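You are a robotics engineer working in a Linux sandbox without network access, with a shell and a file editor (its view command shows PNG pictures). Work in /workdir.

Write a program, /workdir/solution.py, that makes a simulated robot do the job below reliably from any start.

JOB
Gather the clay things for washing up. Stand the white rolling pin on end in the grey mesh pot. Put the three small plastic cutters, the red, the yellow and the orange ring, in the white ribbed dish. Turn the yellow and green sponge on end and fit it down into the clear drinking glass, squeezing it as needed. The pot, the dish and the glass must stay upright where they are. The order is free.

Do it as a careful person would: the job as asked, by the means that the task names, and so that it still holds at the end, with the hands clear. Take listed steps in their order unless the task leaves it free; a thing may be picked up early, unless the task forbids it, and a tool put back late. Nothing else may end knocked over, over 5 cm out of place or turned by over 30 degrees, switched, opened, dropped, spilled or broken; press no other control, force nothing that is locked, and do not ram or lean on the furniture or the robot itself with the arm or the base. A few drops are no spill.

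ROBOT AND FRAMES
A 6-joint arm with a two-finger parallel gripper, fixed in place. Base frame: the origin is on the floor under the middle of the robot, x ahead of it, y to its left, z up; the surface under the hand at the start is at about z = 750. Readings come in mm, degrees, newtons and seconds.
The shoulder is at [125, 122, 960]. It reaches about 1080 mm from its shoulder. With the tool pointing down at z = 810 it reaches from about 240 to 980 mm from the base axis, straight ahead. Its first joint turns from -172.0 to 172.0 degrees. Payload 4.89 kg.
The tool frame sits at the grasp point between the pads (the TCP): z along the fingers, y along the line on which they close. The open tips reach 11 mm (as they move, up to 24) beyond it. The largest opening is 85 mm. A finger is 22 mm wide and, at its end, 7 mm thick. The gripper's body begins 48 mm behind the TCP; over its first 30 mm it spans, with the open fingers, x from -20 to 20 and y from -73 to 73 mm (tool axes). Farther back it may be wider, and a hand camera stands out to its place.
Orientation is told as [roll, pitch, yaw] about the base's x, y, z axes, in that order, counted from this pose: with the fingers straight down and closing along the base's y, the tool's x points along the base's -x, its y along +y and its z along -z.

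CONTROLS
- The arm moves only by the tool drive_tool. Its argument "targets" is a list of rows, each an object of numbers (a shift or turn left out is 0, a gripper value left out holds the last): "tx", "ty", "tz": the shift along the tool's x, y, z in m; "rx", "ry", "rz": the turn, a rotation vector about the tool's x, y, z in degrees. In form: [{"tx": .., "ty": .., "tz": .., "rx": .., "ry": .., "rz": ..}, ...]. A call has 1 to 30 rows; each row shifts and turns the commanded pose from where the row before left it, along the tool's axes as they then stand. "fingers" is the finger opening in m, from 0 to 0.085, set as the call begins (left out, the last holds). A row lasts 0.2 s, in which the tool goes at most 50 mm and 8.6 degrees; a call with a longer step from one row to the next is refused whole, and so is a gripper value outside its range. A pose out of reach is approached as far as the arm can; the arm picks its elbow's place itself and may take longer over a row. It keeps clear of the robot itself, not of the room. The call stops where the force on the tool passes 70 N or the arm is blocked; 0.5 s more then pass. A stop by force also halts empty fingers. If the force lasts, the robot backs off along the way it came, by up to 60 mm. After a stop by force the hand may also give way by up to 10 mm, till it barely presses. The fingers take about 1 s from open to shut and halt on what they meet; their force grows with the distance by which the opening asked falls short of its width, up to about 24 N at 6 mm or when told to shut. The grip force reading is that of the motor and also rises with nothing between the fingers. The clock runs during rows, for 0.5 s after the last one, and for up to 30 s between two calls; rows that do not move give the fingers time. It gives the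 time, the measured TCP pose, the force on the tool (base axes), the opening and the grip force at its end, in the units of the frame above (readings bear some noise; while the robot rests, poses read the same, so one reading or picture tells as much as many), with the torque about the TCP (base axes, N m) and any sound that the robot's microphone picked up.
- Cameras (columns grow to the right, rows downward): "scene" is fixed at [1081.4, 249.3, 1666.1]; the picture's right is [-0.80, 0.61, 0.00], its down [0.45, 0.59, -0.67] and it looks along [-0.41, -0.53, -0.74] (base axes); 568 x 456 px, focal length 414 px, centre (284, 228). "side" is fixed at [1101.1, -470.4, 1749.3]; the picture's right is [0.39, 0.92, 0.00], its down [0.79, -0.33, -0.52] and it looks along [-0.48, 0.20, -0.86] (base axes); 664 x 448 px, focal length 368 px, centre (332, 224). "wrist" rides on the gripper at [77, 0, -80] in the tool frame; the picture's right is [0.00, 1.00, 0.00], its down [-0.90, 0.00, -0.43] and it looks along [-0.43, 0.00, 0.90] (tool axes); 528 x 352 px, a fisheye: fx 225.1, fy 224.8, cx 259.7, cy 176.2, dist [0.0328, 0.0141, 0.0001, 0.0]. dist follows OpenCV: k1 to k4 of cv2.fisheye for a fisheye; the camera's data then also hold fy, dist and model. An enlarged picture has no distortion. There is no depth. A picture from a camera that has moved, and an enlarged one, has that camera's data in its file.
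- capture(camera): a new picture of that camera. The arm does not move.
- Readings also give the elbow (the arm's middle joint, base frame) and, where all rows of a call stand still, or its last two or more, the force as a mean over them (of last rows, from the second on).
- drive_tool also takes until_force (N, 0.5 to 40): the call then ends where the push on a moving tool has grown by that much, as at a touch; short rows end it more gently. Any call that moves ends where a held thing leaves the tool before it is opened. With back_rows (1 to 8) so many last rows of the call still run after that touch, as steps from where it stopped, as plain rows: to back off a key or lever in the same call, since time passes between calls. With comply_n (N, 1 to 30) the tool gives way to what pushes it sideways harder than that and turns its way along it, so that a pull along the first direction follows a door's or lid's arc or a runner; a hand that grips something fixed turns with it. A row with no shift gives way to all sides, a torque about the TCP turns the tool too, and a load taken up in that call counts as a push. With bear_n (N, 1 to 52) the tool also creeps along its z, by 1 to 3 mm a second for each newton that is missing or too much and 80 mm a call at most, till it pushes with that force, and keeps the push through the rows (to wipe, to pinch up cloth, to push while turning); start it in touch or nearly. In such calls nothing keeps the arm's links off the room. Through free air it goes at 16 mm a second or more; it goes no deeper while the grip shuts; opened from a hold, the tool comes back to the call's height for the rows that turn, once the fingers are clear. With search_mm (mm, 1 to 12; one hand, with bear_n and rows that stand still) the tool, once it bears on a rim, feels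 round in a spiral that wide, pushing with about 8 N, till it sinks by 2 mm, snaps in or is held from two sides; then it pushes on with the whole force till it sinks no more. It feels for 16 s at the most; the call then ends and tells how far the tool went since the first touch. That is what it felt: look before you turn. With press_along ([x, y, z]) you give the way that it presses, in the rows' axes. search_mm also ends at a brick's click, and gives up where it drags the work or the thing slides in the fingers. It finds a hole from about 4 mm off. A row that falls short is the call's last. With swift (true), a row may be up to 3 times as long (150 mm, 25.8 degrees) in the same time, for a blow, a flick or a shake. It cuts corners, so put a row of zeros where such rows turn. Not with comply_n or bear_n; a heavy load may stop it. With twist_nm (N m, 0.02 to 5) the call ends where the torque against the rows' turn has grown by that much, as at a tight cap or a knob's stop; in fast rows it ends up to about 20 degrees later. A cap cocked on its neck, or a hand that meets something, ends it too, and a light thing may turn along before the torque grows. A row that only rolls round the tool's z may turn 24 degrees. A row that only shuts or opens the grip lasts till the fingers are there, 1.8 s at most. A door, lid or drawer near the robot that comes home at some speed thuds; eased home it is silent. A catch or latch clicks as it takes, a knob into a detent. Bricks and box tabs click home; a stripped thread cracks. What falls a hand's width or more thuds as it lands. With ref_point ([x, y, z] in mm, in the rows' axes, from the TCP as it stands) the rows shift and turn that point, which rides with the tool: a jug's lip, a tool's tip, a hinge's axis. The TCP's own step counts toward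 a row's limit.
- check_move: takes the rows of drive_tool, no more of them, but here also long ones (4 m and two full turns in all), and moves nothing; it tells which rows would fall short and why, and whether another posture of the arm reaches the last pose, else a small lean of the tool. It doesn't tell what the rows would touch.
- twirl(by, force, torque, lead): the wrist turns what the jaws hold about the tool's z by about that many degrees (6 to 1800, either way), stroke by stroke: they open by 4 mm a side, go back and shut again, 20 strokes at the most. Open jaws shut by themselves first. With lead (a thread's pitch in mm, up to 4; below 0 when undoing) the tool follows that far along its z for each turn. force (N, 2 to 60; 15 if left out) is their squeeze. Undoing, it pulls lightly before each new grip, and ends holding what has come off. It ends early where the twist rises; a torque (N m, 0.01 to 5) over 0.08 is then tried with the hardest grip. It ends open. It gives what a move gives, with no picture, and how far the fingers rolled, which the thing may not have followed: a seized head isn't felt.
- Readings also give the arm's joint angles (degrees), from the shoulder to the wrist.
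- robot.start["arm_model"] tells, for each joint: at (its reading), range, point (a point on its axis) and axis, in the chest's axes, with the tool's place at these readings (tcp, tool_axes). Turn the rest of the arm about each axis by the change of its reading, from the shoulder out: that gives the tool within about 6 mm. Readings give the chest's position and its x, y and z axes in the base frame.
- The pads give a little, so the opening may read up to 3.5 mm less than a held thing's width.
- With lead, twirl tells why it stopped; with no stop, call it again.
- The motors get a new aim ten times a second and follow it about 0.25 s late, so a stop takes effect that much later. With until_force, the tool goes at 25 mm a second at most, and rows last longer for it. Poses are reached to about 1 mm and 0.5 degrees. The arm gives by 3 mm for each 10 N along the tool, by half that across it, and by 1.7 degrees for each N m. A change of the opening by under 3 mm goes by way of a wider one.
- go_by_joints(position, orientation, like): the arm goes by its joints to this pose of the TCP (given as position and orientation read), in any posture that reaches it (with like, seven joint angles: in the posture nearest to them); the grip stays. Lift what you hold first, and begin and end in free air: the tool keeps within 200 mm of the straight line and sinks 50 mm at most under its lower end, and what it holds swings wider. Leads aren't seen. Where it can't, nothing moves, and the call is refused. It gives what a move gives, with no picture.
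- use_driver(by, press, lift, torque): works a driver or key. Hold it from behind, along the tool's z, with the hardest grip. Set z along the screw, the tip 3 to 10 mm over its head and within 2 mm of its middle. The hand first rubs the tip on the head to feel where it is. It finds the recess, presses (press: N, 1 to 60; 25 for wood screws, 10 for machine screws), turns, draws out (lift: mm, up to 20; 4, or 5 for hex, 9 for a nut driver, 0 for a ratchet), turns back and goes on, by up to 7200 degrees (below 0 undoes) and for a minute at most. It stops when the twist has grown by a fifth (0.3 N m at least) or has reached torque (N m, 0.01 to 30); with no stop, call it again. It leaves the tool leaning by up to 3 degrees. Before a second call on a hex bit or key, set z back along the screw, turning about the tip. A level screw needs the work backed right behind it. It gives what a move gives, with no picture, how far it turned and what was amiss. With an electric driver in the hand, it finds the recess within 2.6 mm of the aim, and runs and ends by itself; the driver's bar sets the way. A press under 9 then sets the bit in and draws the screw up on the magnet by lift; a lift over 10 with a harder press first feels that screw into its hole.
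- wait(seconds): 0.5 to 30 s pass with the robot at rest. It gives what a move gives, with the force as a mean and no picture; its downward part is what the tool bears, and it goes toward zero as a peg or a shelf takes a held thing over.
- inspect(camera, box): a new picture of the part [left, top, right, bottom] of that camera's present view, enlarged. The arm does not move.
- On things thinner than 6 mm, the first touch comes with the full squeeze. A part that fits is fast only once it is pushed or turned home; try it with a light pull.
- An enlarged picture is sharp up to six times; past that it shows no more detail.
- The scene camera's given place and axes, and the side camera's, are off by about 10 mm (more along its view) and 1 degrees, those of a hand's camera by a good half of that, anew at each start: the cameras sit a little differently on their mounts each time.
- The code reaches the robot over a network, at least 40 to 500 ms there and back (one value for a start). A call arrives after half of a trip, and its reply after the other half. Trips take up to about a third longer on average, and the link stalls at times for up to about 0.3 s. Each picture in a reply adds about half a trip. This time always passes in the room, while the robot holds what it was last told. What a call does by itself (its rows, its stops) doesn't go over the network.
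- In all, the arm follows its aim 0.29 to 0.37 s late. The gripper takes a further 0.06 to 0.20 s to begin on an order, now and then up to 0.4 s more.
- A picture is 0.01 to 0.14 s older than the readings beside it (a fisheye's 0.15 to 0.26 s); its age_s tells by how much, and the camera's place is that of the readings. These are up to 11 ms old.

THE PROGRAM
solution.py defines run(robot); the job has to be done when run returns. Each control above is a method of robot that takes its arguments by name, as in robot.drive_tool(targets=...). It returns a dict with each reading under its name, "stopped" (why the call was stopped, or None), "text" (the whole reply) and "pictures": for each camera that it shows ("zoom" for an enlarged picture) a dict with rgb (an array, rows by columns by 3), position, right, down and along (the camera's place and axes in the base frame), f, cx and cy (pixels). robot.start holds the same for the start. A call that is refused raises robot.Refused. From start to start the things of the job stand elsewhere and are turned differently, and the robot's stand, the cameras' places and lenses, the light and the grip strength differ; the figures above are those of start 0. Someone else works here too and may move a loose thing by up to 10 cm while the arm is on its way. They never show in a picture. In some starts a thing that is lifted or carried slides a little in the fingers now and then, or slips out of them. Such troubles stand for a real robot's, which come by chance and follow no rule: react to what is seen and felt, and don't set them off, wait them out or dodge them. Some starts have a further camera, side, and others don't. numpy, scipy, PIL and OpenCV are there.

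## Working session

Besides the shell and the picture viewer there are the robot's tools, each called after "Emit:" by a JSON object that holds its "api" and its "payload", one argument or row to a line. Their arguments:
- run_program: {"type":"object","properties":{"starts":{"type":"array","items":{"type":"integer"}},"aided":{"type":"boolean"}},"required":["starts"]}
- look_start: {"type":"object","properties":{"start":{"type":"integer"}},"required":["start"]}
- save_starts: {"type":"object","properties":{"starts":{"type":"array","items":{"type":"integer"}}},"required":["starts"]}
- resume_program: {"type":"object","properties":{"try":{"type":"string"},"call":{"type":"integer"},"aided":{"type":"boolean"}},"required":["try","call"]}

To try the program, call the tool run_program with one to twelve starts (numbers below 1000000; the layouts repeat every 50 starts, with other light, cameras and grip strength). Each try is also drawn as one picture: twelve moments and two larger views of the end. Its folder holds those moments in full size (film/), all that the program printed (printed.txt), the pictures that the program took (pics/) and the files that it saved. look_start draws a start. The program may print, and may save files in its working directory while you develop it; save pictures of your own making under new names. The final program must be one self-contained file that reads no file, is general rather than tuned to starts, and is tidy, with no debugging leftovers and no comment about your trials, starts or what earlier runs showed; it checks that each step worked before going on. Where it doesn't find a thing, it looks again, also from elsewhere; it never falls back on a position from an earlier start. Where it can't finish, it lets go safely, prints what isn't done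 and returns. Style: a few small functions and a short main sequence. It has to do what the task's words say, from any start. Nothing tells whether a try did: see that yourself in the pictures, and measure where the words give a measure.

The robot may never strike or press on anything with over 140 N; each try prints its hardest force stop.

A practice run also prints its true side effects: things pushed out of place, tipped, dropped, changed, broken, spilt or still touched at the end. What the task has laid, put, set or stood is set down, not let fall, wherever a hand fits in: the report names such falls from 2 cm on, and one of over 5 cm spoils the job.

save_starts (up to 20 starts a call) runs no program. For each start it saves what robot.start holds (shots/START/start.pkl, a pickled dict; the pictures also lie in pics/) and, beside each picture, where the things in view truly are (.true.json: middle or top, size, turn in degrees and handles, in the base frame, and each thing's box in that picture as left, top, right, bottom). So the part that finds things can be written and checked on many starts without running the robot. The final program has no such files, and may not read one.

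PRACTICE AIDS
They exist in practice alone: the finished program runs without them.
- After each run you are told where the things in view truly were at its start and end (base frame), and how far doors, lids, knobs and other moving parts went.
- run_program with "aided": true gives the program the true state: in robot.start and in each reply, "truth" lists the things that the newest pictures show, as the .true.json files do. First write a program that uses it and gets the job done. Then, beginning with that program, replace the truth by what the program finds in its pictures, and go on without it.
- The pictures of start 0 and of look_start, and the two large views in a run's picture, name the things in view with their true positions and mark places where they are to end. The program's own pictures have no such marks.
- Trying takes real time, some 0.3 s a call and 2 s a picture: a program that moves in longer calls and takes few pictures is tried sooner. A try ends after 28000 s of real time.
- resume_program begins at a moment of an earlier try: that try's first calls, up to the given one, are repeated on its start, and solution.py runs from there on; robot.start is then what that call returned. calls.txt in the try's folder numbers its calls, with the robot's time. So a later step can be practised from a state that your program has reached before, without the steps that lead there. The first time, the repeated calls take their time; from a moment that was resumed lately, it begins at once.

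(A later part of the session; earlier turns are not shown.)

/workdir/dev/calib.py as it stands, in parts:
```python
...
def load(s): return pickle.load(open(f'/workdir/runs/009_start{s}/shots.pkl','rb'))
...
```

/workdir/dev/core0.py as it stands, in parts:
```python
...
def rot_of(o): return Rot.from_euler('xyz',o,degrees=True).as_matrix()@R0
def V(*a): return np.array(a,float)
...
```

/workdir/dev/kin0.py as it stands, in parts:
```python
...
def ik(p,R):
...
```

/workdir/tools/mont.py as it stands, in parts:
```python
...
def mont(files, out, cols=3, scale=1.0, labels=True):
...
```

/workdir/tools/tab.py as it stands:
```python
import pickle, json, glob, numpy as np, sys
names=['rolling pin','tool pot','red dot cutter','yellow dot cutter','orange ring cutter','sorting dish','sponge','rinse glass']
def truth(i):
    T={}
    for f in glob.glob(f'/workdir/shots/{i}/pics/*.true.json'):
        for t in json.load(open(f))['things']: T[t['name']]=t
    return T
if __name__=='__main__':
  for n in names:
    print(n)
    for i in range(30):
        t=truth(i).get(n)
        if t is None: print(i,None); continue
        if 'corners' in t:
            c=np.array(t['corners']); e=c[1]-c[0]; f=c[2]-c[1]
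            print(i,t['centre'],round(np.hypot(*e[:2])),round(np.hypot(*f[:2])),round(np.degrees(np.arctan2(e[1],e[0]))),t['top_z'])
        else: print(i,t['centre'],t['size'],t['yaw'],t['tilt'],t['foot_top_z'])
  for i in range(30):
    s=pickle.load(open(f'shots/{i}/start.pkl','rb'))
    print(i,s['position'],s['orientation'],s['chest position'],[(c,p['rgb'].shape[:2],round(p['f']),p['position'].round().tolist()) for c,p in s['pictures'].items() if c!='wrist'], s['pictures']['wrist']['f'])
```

View /workdir/start0/pics/000_scene.png

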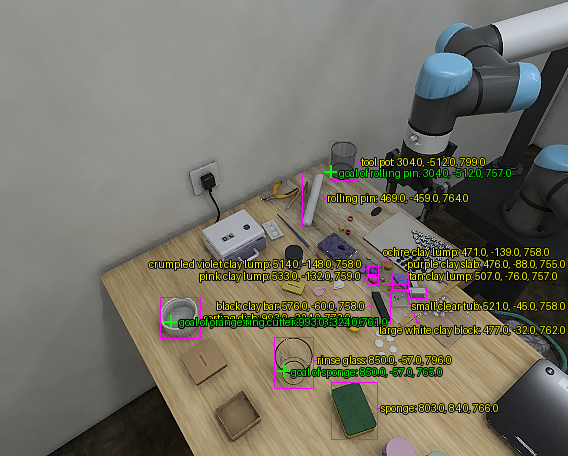

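View /workdir/scratch/m.png

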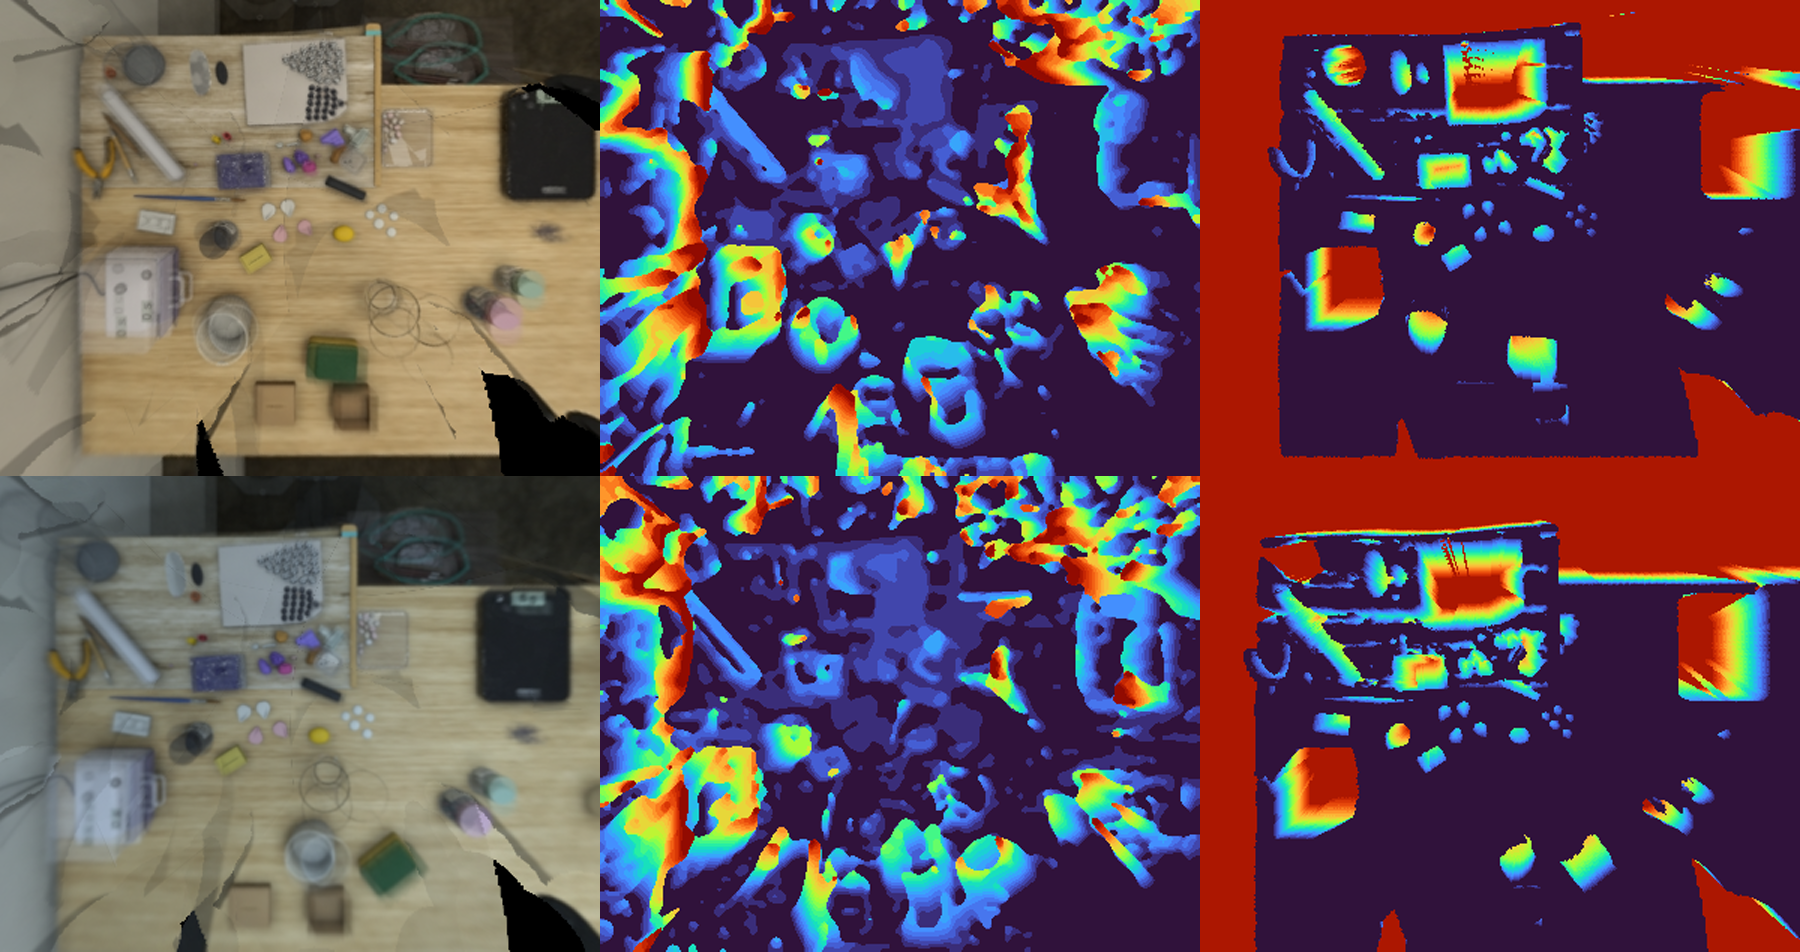

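```bash
cd /workdir && cat scratch/lay.py; cat dev/e2.py dev/e3.py dev/e4.py dev/e5.py; cat tools/mont.py tools/geo.py; nproc; free -g
```

```text
import sys,pickle,numpy as np,cv2
sys.path.insert(0,'tools'); from geo import *; from tab import truth
s=pickle.load(open('shots/0/start.pkl','rb'))
x0,x1,y0,y1=150,1200,-700,700
im=ortho(s['pictures']['side'],x0,x1,y0,y1)[...,::-1].copy()
col={'tool pot':(255,0,0),'orange ring cutter':(0,100,255),'sorting dish':(255,255,255),'rinse glass':(255,255,0),'sponge':(0,160,0)}
for i in range(30):
    T=truth(i); off=np.array(T['rolling pin']['centre'])-[469,-459,764]
    for n,c in col.items():
        if n not in T: continue
        p=np.array(T[n]['centre'])-off; q=(int(p[1]-y0),int(p[0]-x0))
        if n=='sponge': cv2.polylines(im,[(np.array(T[n]['corners'])-off-[x0,y0,0])[:,[1,0]].astype('i4')],True,c)
        else: cv2.circle(im,q,int(T[n]['size'][0]/2),c,1)
        cv2.putText(im,str(i),(q[0]-6,q[1]+4),0,0.35,c)
for g in range(-700,1300,100):
    cv2.putText(im,str(g),(g-y0,12),0,0.4,(0,0,255)); cv2.putText(im,str(g),(0,g-x0),0,0.4,(0,0,255))
cv2.imwrite('scratch/m.png',im)
def run(robot):
    a=Arm(robot); T=a.T
    print(ik(a.p,a.R),a.now['joint angles'],fk(ik(a.p,a.R)))
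    a.go((600,-100,1050),R0); a.snap()
    sp=V(*T['sponge']['centre']); gl=V(*T['rinse glass']['centre']); pin=V(*T['rolling pin']['centre']); pot=V(*T['tool pot']['centre'])
    def film(p,h=130):
        a.zoom_at('scene',p,h); a.zoom_at('side',p,h)
    # sponge
    az=-91; L=V(np.cos(np.radians(az)),np.sin(np.radians(az)),0)
    R=frame(az,45); g=sp-22*L; g[2]=750+3+(tip(30)+11)*0.707
    swing(a,g+100*Z,R); a.snap()
    a.go(g,step=15,until_force=6); film(sp)
    a.grip(40); film(sp); a.snap()
    a.go(g+40*Z,step=10); a.grip(30); a.go(g+180*Z,step=25); film(a.p); a.snap()
    R=frame(-20,45,-1); top=V(gl[0],gl[1],842+67+40)
    swing(a,top,R); film(gl+60*Z); a.snap(); print(T['sponge'])
    a.save()
def run(robot):
    a=Arm(robot); T=a.T
    a.cams=pickle.load(open('/workdir/shots/13/start.pkl','rb'))['pictures']
    gl=V(827,-59,796)
    def film(p=gl+40*Z,h=90):
        a.zoom_at('scene',p,h); a.zoom_at('side',p,h); print(T.get('sponge'),T.get('rinse glass'))
    p=a.p+V(-18,6,0)
    a.go(p+V(0,0,-30),step=15); a.snap()
    a.go(V(p[0],p[1],872),step=6,until_force=5); film(); a.snap()
    a.grip(70); film()
    a.go(a.p-60*a.R[:,2]+30*Z,step=15); film()
    a.grip(0); R=frame(-20,0,-1)
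    a.go(V(gl[0],gl[1],960),R,step=20); a.snap()
    for f in (3,4,5,6):
        a.go(V(gl[0],gl[1],850),step=5,until_force=f); film()
    a.go(V(gl[0],gl[1],960),R,step=20); film(); a.snap()
    a.save()
def run(robot):
    a=Arm(robot); T=a.T
    a.go((600,-200,1050),R0); a.snap()
    pin=V(*T['rolling pin']['centre']); pot=V(*T['tool pot']['centre']); dish=V(*T['sorting dish']['centre'])
    def film(p,h=130,names=()):
        a.zoom_at('scene',p,h); print([T.get(n) for n in names])
    c=V(*T['yellow dot cutter']['centre']); n='yellow dot cutter'
    R=frame(-90+15,0,-1); g=V(c[0],c[1],750+24+2)
    swing(a,g+70*Z,R,fingers=0.028); a.snap(box=[160,60,360,260])
    a.go(g,step=10,until_force=4); a.grip(0); a.go(g+130*Z,step=25); a.snap(box=[160,100,360,300])
    R=frame(-10,30,-1); t=V(dish[0],dish[1],765); g=t-20*R[:,2]
    swing(a,g+100*Z,R); a.snap()
    a.go(g+10*Z,step=12,until_force=4); film(dish,80)
    a.go(g-15*Z,step=3,until_force=2); film(dish,80,[n,'sorting dish'])
    a.grip(24);a.go(g+100*Z,step=25); a.snap(box=[160,60,360,260]); print(T[n])
    az=-139; L=V(np.cos(np.radians(az)),np.sin(np.radians(az)),0)
    R=frame(az,40); g=pin-15*L; g[2]=750+3+tip(28)*np.cos(0.7)+11*np.sin(0.7)
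    swing(a,V(600,-250,1000),R0,fingers=0.042)
    swing(a,g+100*Z,R); a.snap()
    a.go(g,step=12,until_force=6); a.grip(0); film(pin); a.snap()
    a.go(g+200*Z,step=25); a.snap(); film(a.p,130,['rolling pin'])
    R=frame(-100,50,-1)
    swing(a,V(480,-250,1050),R)
    off=V(np.cos(np.radians(-100)),np.sin(np.radians(-100)),0)*(g[2]-764)
    top=V(pot[0],pot[1],848+128+20)-off
    swing(a,top,R); a.snap(); film(pot+100*Z,170,['rolling pin','tool pot'])
    a.go(top-140*Z,step=8,until_force=4); a.snap(); film(pot+80*Z,150,['rolling pin','tool pot'])
    a.grip(36); film(pot+80*Z,150,['rolling pin','tool pot'])
    a.grip(60); a.go(a.p-90*a.R[:,2],step=15); film(pot+80*Z,150,['rolling pin','tool pot'])
    a.save()
import builtins
def run(robot):
    global print
    print=lambda *a,**k:None
    a=Arm(robot); T=a.T
    for x,y,z,*o in [(430,-320,1080,0,20,-50),(400,-100,1080,0,20,20),(650,30,1080,0,0,70),(830,-30,1060,0,10,0),(780,-320,1060,0,0,-30),(640,-230,1000,0,-15,-100)]:
        swing(a,V(x,y,z),rot_of(o)); a.go(a.p); a.snap()
    def look(n,h,dy=0,zoom=0):
        if n not in T: return
        c=V(*T[n]['centre'])+V(0,dy,0); az=np.degrees(np.arctan2(c[1],c[0]-60)); r=np.hypot(c[0]-60,c[1])
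        tilt=0 if r<800 else 15
        R=frame(az,tilt,-1); cam=V(c[0],c[1],750+h)-V(np.cos(np.radians(az)),np.sin(np.radians(az)),0)*max(0,r-800)
        swing(a,cam-R@V(77,0,-80),R); a.go(a.p); a.snap()['of']=n
        if zoom: a.snap(box=[200,15,320,135])['of']=n
    look('rolling pin',280,40); look('tool pot',280,90); look('orange ring cutter',230,60 if T.get('orange ring cutter',{'centre':[0,0]})['centre'][1]<T['tool pot']['centre'][1] else 0,1); look('red dot cutter',220,0,1)
    look('sorting dish',250); look('rinse glass',280); look('sponge',260)
    a.save()
import sys, cv2, numpy as np
def mont(files, out, cols=3, scale=1.0, labels=True):
    ims=[cv2.imread(f) if isinstance(f,str) else f for f in files]
    ims=[cv2.resize(i,None,fx=scale,fy=scale,interpolation=cv2.INTER_CUBIC if scale>1 else cv2.INTER_AREA) for i in ims]
    h=max(i.shape[0] for i in ims); w=max(i.shape[1] for i in ims)
    rows=(len(ims)+cols-1)//cols
    M=np.zeros((rows*h,cols*w,3),np.uint8)
    for k,i in enumerate(ims):
        r,c=divmod(k,cols); M[r*h:r*h+i.shape[0],c*w:c*w+i.shape[1]]=i
        if labels and isinstance(files[k],str): cv2.putText(M,'/'.join(files[k].split('/')[-3:])[-40:],(c*w+3,r*h+12),0,0.4,(0,255,255),1)
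    cv2.imwrite(out,M)
if __name__=='__main__':
    mont(sys.argv[4:],sys.argv[1],int(sys.argv[2]),float(sys.argv[3]))
import numpy as np, cv2
def project(p,P):
    d=P-p['position']; x=d@p['right']; y=d@p['down']; z=d@p['along']
    if p.get('model')=='fisheye':
        r=np.hypot(x,y)+1e-9; t=np.arctan2(r,z); k=p['dist']; td=t*(1+k[0]*t**2+k[1]*t**4+k[2]*t**6+k[3]*t**8)
        u=p['cx']+p['f']*td*x/r; v=p['cy']+p['fy']*td*y/r; return u,v
    z=np.maximum(z,1e-3)
    return p['cx']+p['f']*x/z,p['cy']+p['f']*y/z
def ortho(p,x0,x1,y0,y1,z=750,res=1.):
    X,Y=np.meshgrid(np.arange(x0,x1,res),np.arange(y0,y1,res),indexing='ij')
    u,v=project(p,np.stack([X,Y,0*X+z],-1))
    return cv2.remap(p['rgb'],u.astype('f4'),v.astype('f4'),cv2.INTER_LINEAR)
2
               total        used        free      shared  buff/cache   available
Mem:               3           0           3           0           0           3
Swap:              0           0           0
```

```bash
cd /workdir && python3 scratch/lay.py && python3 - <<'E'
import sys; sys.path.insert(0,'tools')
from tab import *
for i in range(30):
    T=truth(i); off=np.array(T['rolling pin']['centre'])-[469,-459,764]
    s=pickle.load(open(f'shots/{i}/start.pkl','rb'))
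    g=lambda n: tuple(int(v) for v in T[n]['centre'][:2]) if n in T else None
    sp=T.get('sponge'); 
    yaw=None
    if sp:
        c=np.array(sp['corners']); e=c[1]-c[0]; f=c[2]-c[1]
        if np.hypot(*e[:2])<np.hypot(*f[:2]): e=f
        yaw=round(np.degrees(np.arctan2(e[1],e[0]))%180)
    print(i,off[:2].astype(int),'tcp',np.round(s['position']).astype(int),np.round(s['orientation']).astype(int),'pot',g('tool pot'),'ring',g('orange ring cutter'),'dish',g('sorting dish'),'glass',g('rinse glass'),'sp',g('sponge'),yaw)
E
```

```text
0 [0 0] tcp [ 525  -98 1061] [0 0 0] pot (304, -512) ring (430, -331) dish (993, -324) glass (850, -57) sp (803, 84) 70
1 [100   0] tcp [ 208 -520 1128] [0 0 0] pot (410, -449) ring None dish (995, -110) glass (984, -267) sp (904, 47) 39
2 [100  50] tcp [ 459 -150 1061] [0 0 0] pot (430, -410) ring (447, -476) dish (930, -240) glass (889, 61) sp (1004, -37) 86
3 [100  50] tcp [ 560   12 1070] [0 0 0] pot (417, -424) ring (426, -350) dish (998, -240) glass (886, -38) sp (733, 131) 1
4 [ 50 -50] tcp [ 586 -107 1106] [0 0 0] pot (360, -560) ring (481, -358) dish (1028, -355) glass (943, -130) sp (736, 98) 119
5 [   0 -200] tcp [ 136 -508 1124] [0 0 0] pot (330, -660) ring (412, -543) dish (896, -247) glass (782, -210) sp (946, -104) 177
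6 [0 0] tcp [ 478  -72 1061] [0 0 0] pot (308, -440) ring (292, -279) dish (950, -335) glass (744, 43) sp (860, -34) 87
7 [50 50] tcp [ 558  -48 1154] [0 0 0] pot (359, -472) ring (471, -266) dish (915, -150) glass (843, -13) sp (691, 231) 16
8 [ 50 -50] tcp [ 308 -316 1164] [0 0 0] pot (359, -564) ring None dish (927, -193) glass (792, -133) sp (966, 215) 68
9 [100  50] tcp [ 547 -123 1154] [0 0 0] pot (430, -410) ring (451, -475) dish (913, -137) glass (708, 150) sp (938, 94) 31
10 [100 -50] tcp [ 560   -7 1158] [0 0 0] pot (410, -574) ring (414, -450) dish (956, -369) glass (989, -209) sp (699, 108) 69
11 [50  0] tcp [ 450  198 1162] [0 0 0] pot (359, -480) ring (457, -278) dish (856, -285) glass (833, -76) sp (949, 153) 87
12 [150   0] tcp [ 559   43 1168] [0 0 0] pot (469, -503) ring (541, -309) dish (1025, -77) glass (886, -47) sp (1059, 67) 128
13 [50  0] tcp [ 404 -342 1122] [0 0 0] pot (352, -437) ring (453, -293) dish (984, -344) glass (827, -59) sp (685, 135) 89
14 [50  0] tcp [ 341 -426 1114] [0 0 0] pot (380, -460) ring (357, -295) dish (869, -311) glass (863, -64) sp (957, 143) 113
15 [150 -50] tcp [ 357 -432 1136] [0 0 0] pot (480, -510) ring (547, -359) dish (1037, -347) glass (997, -231) sp (1040, -7) 84
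16 [100 -50] tcp [ 522 -292 1096] [0 0 0] pot (416, -520) ring (516, -375) dish (939, -248) glass (985, 22) sp (837, -85) 15
17 [100   0] tcp [ 434 -475 1089] [0 0 0] pot (414, -519) ring (540, -296) dish (948, -192) glass (843, -30) sp (965, 14) 76
18 [100 -50] tcp [ 353 -265 1151] [0 0 0] pot (430, -510) ring (382, -447) dish (932, -233) glass (984, -23) sp (710, 112) 86
19 [100 -50] tcp [ 400 -290 1165] [0 0 0] pot (430, -510) ring (504, -397) dish (966, -97) glass (833, -174) sp (731, 79) 55
20 [50 50] tcp [ 468 -141 1108] [0 0 0] pot (358, -398) ring (336, -284) dish (957, -293) glass (873, 3) sp (683, 195) 88
21 [150 -50] tcp [ 396 -260 1086] [0 0 0] pot (480, -510) ring (566, -335) dish (972, -222) glass (965, 9) sp (815, 44) 163
22 [50  0] tcp [ 494  127 1095] [0 0 0] pot (369, -478) ring (359, -280) dish (904, -242) glass (915, -60) sp (750, 122) 179
23 [50  0] tcp [ 343 -342 1164] [0 0 0] pot (363, -455) ring (480, -334) dish (915, -228) glass (912, -98) sp (1014, 123) 159
24 [150   0] tcp [ 429 -255 1146] [0 0 0] pot (480, -460) ring (558, -289) dish (1028, 7) glass (1045, -189) sp (920, 31) 90
25 [100   0] tcp [ 358 -306 1160] [0 0 0] pot (430, -460) ring (381, -295) dish (984, -251) glass (1004, 54) sp (1013, 209) 25
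26 [50  0] tcp [ 501  175 1117] [0 0 0] pot (356, -439) ring (452, -304) dish (929, -296) glass (925, -104) sp (953, 132) 152
27 [  0 100] tcp [ 544 -136 1100] [0 0 0] pot (308, -383) ring (446, -226) dish (949, -224) glass (774, 43) sp (931, 218) 79
28 [150  50] tcp [ 396  263 1080] [0 0 0] pot (469, -484) ring (578, -235) dish (1022, -10) glass (781, 168) sp (1040, 306) 79
29 [50 50] tcp [ 414 -382 1094] [0 0 0] pot (359, -427) ring (376, -339) dish (925, -146) glass (887, 143) sp (785, 95) 93
```

View /workdir/scratch/m.png

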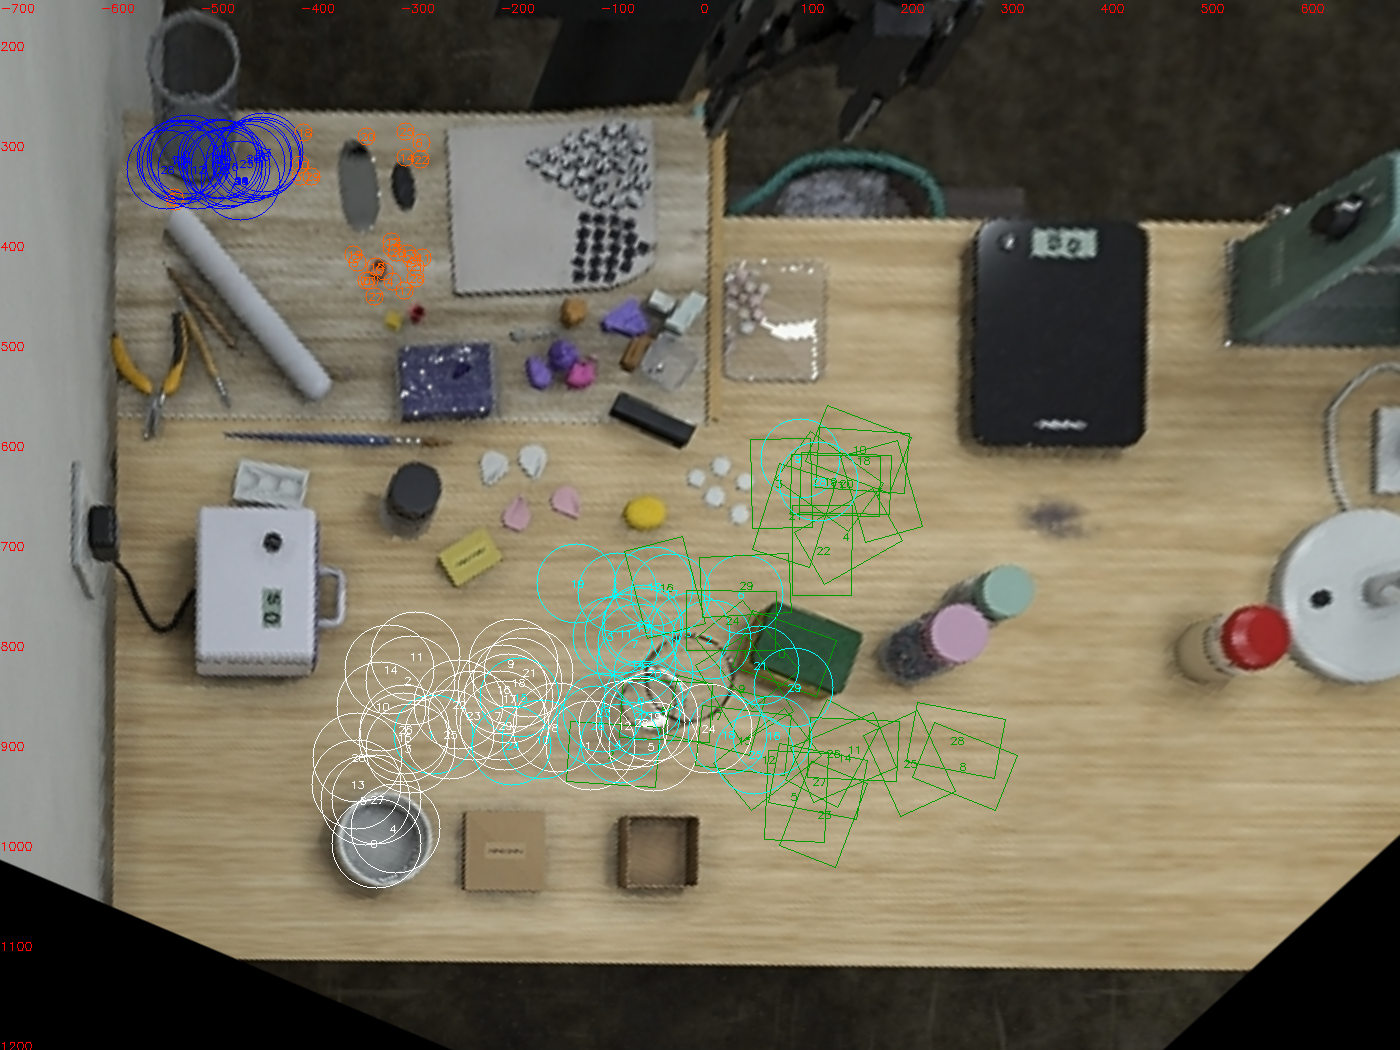

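```bash
cd /workdir && ls runs/006_start13/pics runs/008_start14/pics && python3 - <<'E'
import sys,pickle; sys.path.insert(0,'tools')
from mont import mont
ims=[]
for r in ('006_start13','008_start14'):
    D=pickle.load(open(f'runs/{r}/shots.pkl','rb'))
    w=[s for s in D['shots'] if s['cam']=='wrist']
    print(r,[(s['rgb'].shape,s['gap']) for s in w])
    ims+=[s['rgb'][:352,:,::-1].copy() for s in w[1:] if s['rgb'].shape[0]==352]
mont(ims[:9],'scratch/m.png',3,1)
E
```

```text
runs/006_start13/pics:
000_scene.json
000_scene.png
000_side.json
000_side.png
000_wrist.json
000_wrist.png
002_wrist.json
002_wrist.png
005_wrist.json
005_wrist.png
007_zoom.json
007_zoom.png
008_zoom.json
008_zoom.png
011_zoom.json
011_zoom.png
012_zoom.json
012_zoom.png
013_wrist.json
013_wrist.png
018_zoom.json
018_zoom.png
019_zoom.json
019_zoom.png
020_wrist.json
020_wrist.png
023_zoom.json
023_zoom.png
024_zoom.json
024_zoom.png
025_wrist.json
025_wrist.png

runs/008_start14/pics:
000_scene.json
000_scene.png
000_side.json
000_side.png
000_wrist.json
000_wrist.png
002_wrist.json
002_wrist.png
005_zoom.json
005_zoom.png
010_zoom.json
010_zoom.png
013_wrist.json
013_wrist.png
016_zoom.json
016_zoom.png
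018_zoom.json
018_zoom.png
022_zoom.json
022_zoom.png
026_wrist.json
026_wrist.png
030_zoom.json
030_zoom.png
031_wrist.json
031_wrist.png
034_wrist.json
034_wrist.png
035_zoom.json
035_zoom.png
039_wrist.json
039_wrist.png
040_zoom.json
040_zoom.png
043_wrist.json
043_wrist.png
044_zoom.json
044_zoom.png
046_zoom.json
046_zoom.png
050_zoom.json
050_zoom.png
006_start13 [((352, 528, 3), 85.3), ((352, 528, 3), 85.3), ((352, 528, 3), 41.2), ((352, 528, 3), 30.1), ((352, 528, 3), 30.1)]
008_start14 [((352, 528, 3), 85.0), ((528, 528, 3), 28.4), ((528, 528, 3), 20.5), ((352, 528, 3), 20.5), ((528, 528, 3), 24.0), ((352, 528, 3), 42.3), ((352, 528, 3), 27.0), ((352, 528, 3), 27.0), ((352, 528, 3), 27.0), ((352, 528, 3), 27.0)]
```

View /workdir/scratch/m.png

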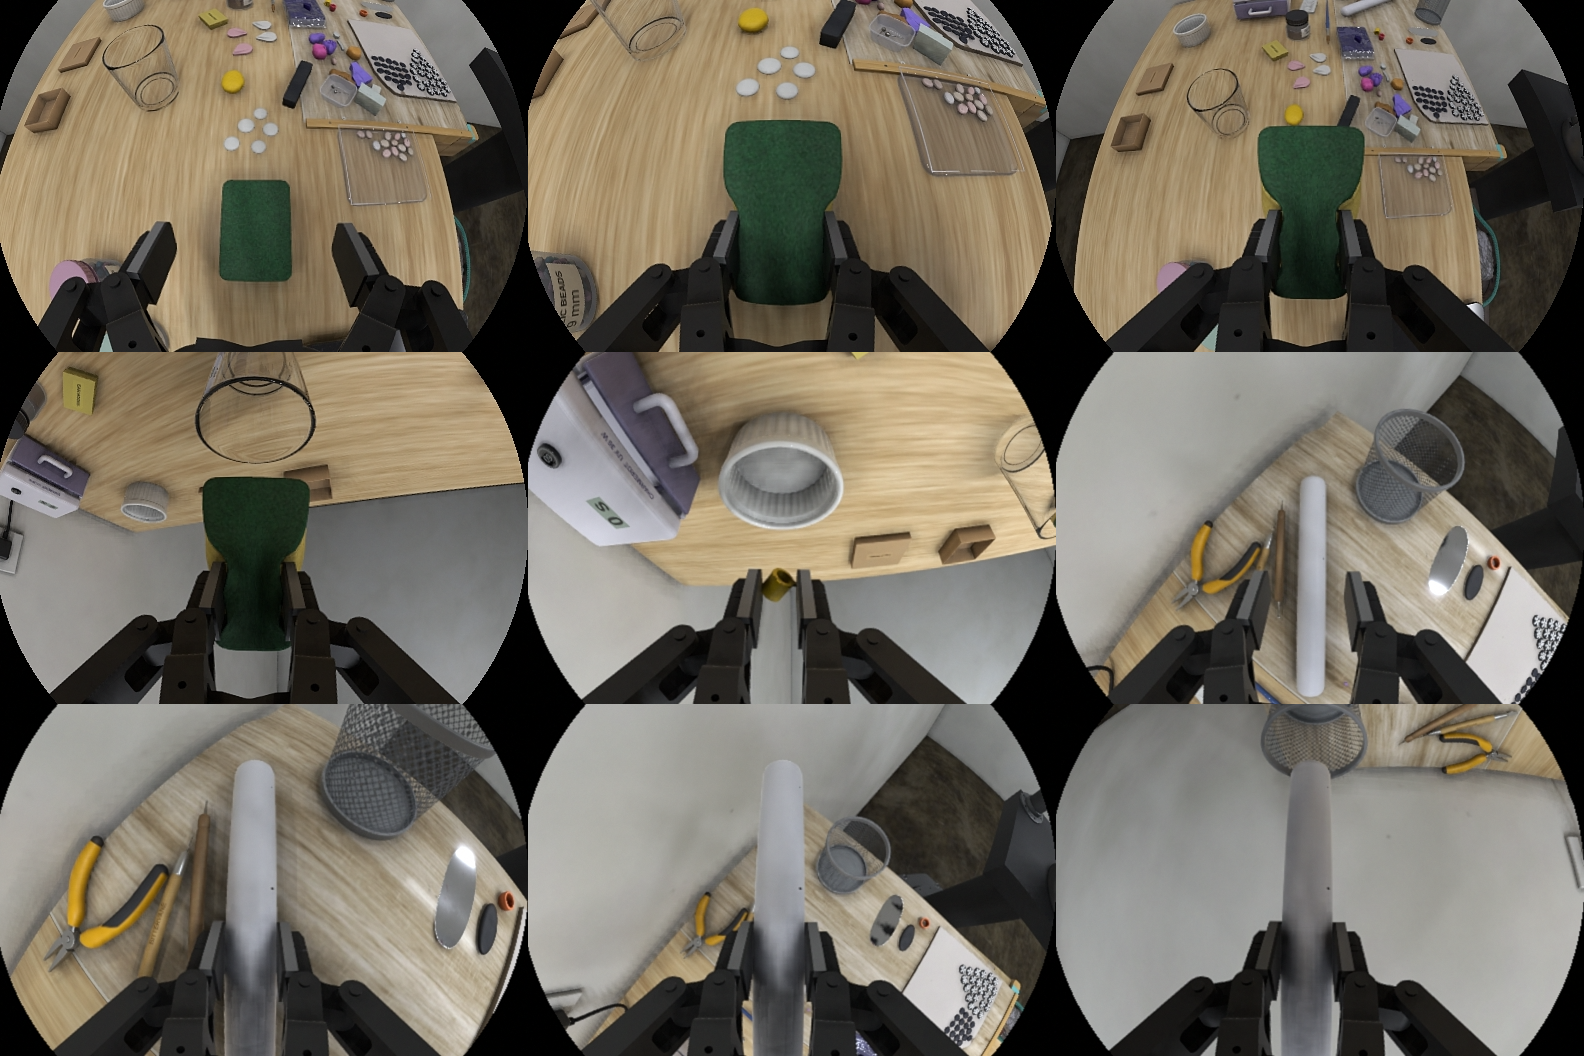

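```bash
cd /workdir
python3 - <<'E'
import pickle,numpy as np
exec(open('dev/core0.py').read()+open('dev/kin0.py').read())
w=0
for i in range(30):
    s=pickle.load(open(f'shots/{i}/start.pkl','rb'))
    q=np.delete(s['joint angles'],2); e=ik(V(*s['position']),rot_of(s['orientation']))-q
    w=max(w,abs(e).max())
    if i<2: print(s['chest position'],q,e.round(2), s['pictures'].keys(), [k for k in s.keys()])
print(w)
E
sed -n 1,30p runs/008_start14/calls.txt | cut -c1-220; grep -n "until\|stopp" runs/008_start14/printed.txt | head -5 | cut -c1-400; tail -22 runs/008_start14/printed.txt | cut -c1-330
```

```text
[-0.0, 0.2, 960.0] [-28.3  -3.8 105.8 102.   90.  -28.2] [ 0.02  0.06 -0.06 -0.    0.   -0.08] dict_keys(['scene', 'wrist', 'side']) ['stopped', 'text', 'clock', 'position', 'orientation', 'ft_force', 'ft_torque', 'finger_gap', 'finger_force', 'joint angles', 'elbow', 'chest position', 'chest axes', 'pictures', 'arm_model']
[-0.0, -0.2, 960.1] [-88.5   4.4  87.6  92.   90.  -88.5] [ 0.02 -0.01  0.07  0.05  0.    0.02] dict_keys(['scene', 'wrist', 'side']) ['stopped', 'text', 'clock', 'position', 'orientation', 'ft_force', 'ft_torque', 'finger_gap', 'finger_force', 'joint angles', 'elbow', 'chest position', 'chest axes', 'pictures', 'arm_model']
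0.08807520003462344
1 2.7 s drive_tool
2 3.2 s capture
3 6.7 s drive_tool
4 7.2 s inspect
5 11.4 s drive_tool
6 13.2 s drive_tool
7 15.5 s drive_tool
8 16.0 s inspect
9 19.6 s drive_tool
10 20.1 s capture
11 25.0 s drive_tool
12 25.4 s inspect
13 27.7 s drive_tool
14 28.1 s inspect
15 30.6 s drive_tool
16 32.6 s drive_tool
17 33.1 s inspect
18 36.2 s drive_tool
19 39.2 s drive_tool
20 39.6 s capture
21 44.9 s drive_tool
22 46.9 s drive_tool
23 47.3 s inspect
24 47.9 s capture
25 50.9 s drive_tool
26 51.4 s capture
27 52.0 s inspect
28 58.1 s drive_tool
29 60.4 s drive_tool
30 60.9 s capture
11:go t 27.7 pos [859.1, -309.3, 784.9] err [-0.1 -0.   0. ] ori [0.0, -30.2, -10.1] F [0.5, 0.0, 1.4] M [-0.03, -0.03, 0.02] gap 20.5 31.7 q [-34, 54, 0, 78, 160, 78, -20] stopped in row 5: the force on the tool changed by as much as was asked; the commanded pose now lies on the row's line, as far along as the tool got 
30:go t 67.8 pos [382.1, -445.7, 881.0] err [-0.4  0.3  0. ] ori [-0.1, -50.0, -99.8] F [-0.3, 0.1, 1.3] M [-0.09, 0.02, 0.01] gap 27.0 31.7 q [-54, 28, 0, 130, 198, 123, 33] stopped in row 17: the force on the tool changed by as much as was asked; the commanded pose now lies on the row's line, as far along as the tool got 
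{'name': 'yellow dot cutter', 'centre': [876.0, -309.0, 764.0], 'size': [13.0, 16.0, 13.0], 'yaw': 44.0, 'tilt': 90, 'foot_top_z': [754.0, 774.0]}
swing [-33.  46.  76. 150.  79. -21.] [-38.  15.  94. 109.  90. -38.]
swing t 36.2 pos [598.5, -249.6, 999.0] err [-260.7   59.7  116.7] ori [0.0, -0.5, 0.0] F [0.5, -0.2, -0.4] M [0.0, 0.01, 0.04] gap 42.3 0.1 q [-38, 15, 0, 95, 110, 90, -38]  
swing [-38.  15.  94. 109.  90. -38.] [-42.  36.  89. 120. 130. -81.]
swing t 39.2 pos [532.0, -449.6, 880.0] err [ -68.  -199.6 -120. ] ori [0.0, 39.7, 40.8] F [0.8, -0.2, 0.6] M [-0.01, 0.0, -0.03] gap 42.3 0.0 q [-42, 36, 0, 89, 119, 129, -81]  
go t 44.9 pos [530.3, -449.8, 778.4] err [-0.  -0.6  0.2] ori [-0.1, 39.8, 40.8] F [0.5, 0.4, -0.4] M [0.05, 0.01, 0.02] gap 42.3 0.0 q [-42, 45, 0, 92, 131, 130, -81]  
grip 0 t 46.9 pos [530.3, -449.8, 778.4] err [-0.  -0.6  0.2] ori [-0.1, 39.8, 40.8] F [-0.1, -0.2, -0.1] M [0.0, 0.03, 0.01] gap 27.0 31.8 q [-42, 45, 0, 92, 131, 130, -81]  
[]
go t 50.9 pos [530.5, -449.9, 979.2] err [ 0.2 -0.7  1. ] ori [-0.1, 39.8, 40.8] F [-0.2, 0.7, -1.6] M [0.04, -0.05, -0.01] gap 27.0 32.0 q [-42, 30, 0, 84, 107, 129, -81]  
[{'name': 'rolling pin', 'centre': [520.0, -459.0, 964.0], 'size': [225.0, 28.0, 28.0], 'yaw': 41.0, 'tilt': 0, 'foot_top_z': [951.0, 978.0]}]
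swing [-42.  30.  84. 107. 130. -81.] [-26.   1. 121. 140. 138.  67.]
swing t 58.1 pos [479.6, -251.4, 1050.3] err [-50.7 197.8  72.1] ori [-0.2, -49.9, -99.7] F [-0.2, -0.3, -1.4] M [0.05, -0.05, 0.04] gap 27.0 31.7 q [-26, 1, 0, 121, 140, 137, 66]  
swing [-26.   1. 121. 140. 138.  67.] [-54.  11. 127. 177. 123.  33.]
swing t 60.4 pos [380.0, -446.5, 998.1] err [-100.  -196.5  -51.9] ori [-0.2, -49.9, -99.8] F [1.3, -0.8, -0.7] M [0.02, -0.01, 0.02] gap 27.0 32.2 q [-55, 10, 0, 127, 177, 123, 33]  
[{'name': 'rolling pin', 'centre': [378.0, -461.0, 983.0], 'size': [225.0, 28.0, 28.0], 'yaw': -115.0, 'tilt': 90, 'foot_top_z': [871.0, 1096.0]}, {'name': 'tool pot', 'centre': [380.0, -460.0, 799.0], 'size': [80.0, 80.0, 98.0], 'yaw': -90.0, 'tilt': 0, 'foot_top_z': [750.0, 848.0]}]
go t 67.8 pos [382.1, -445.7, 881.0] err [-0.4  0.3  0. ] ori [-0.1, -50.0, -99.8] F [-0.3, 0.1, 1.3] M [-0.09, 0.02, 0.01] gap 27.0 31.7 q [-54, 28, 0, 130, 198, 123, 33] stopped in row 17: the force on the tool changed by as much as was asked; the commanded pose now lies on the row's line, as far along as the tool got 
[{'name': 'rolling pin', 'centre': [380.0, -460.0, 867.0], 'size': [225.0, 28.0, 28.0], 'yaw': -115.0, 'tilt': 90, 'foot_top_z': [754.0, 979.0]}, {'name': 'tool pot', 'centre': [380.0, -460.0, 799.0], 'size': [80.0, 80.0, 98.0], 'yaw': -90.0, 'tilt': 0, 'foot_top_z': [750.0, 848.0]}]
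grip 36 t 70.9 pos [382.2, -446.6, 881.0] err [-0.3 -0.6  0. ] ori [-0.2, -50.0, -99.8] F [1.0, 0.0, -0.6] M [0.03, 0.0, 0.0] gap 36.3 0.2 q [-54, 28, 0, 130, 198, 123, 33]  
[{'name': 'rolling pin', 'centre': [380.0, -459.0, 866.0], 'size': [225.0, 28.0, 28.0], 'yaw': 78.0, 'tilt': 90, 'foot_top_z': [754.0, 979.0]}, {'name': 'tool pot', 'centre': [380.0, -460.0, 799.0], 'size': [80.0, 80.0, 98.0], 'yaw': -90.0, 'tilt': 0, 'foot_top_z': [750.0, 848.0]}]
grip 60 t 73.3 pos [382.2, -446.6, 881.0] err [-0.3 -0.6  0. ] ori [-0.2, -50.0, -99.8] F [0.8, -0.2, 0.4] M [0.01, -0.01, -0.03] gap 60.5 0.1 q [-54, 28, 0, 130, 198, 123, 33]  
go t 75.8 pos [393.1, -376.2, 939.5] err [-1.3  1.9  0.6] ori [-0.2, -50.0, -99.8] F [0.4, 0.8, -0.1] M [0.0, 0.03, 0.01] gap 60.5 0.1 q [-47, 14, 0, 134, 184, 128, 40]  
[{'name': 'rolling pin', 'centre': [380.0, -459.0, 866.0], 'size': [225.0, 28.0, 28.0], 'yaw': 78.0, 'tilt': 90, 'foot_top_z': [754.0, 979.0]}, {'name': 'tool pot', 'centre': [380.0, -460.0, 799.0], 'size': [80.0, 80.0, 98.0], 'yaw': -90.0, 'tilt': 0, 'foot_top_z': [750.0, 848.0]}]
```

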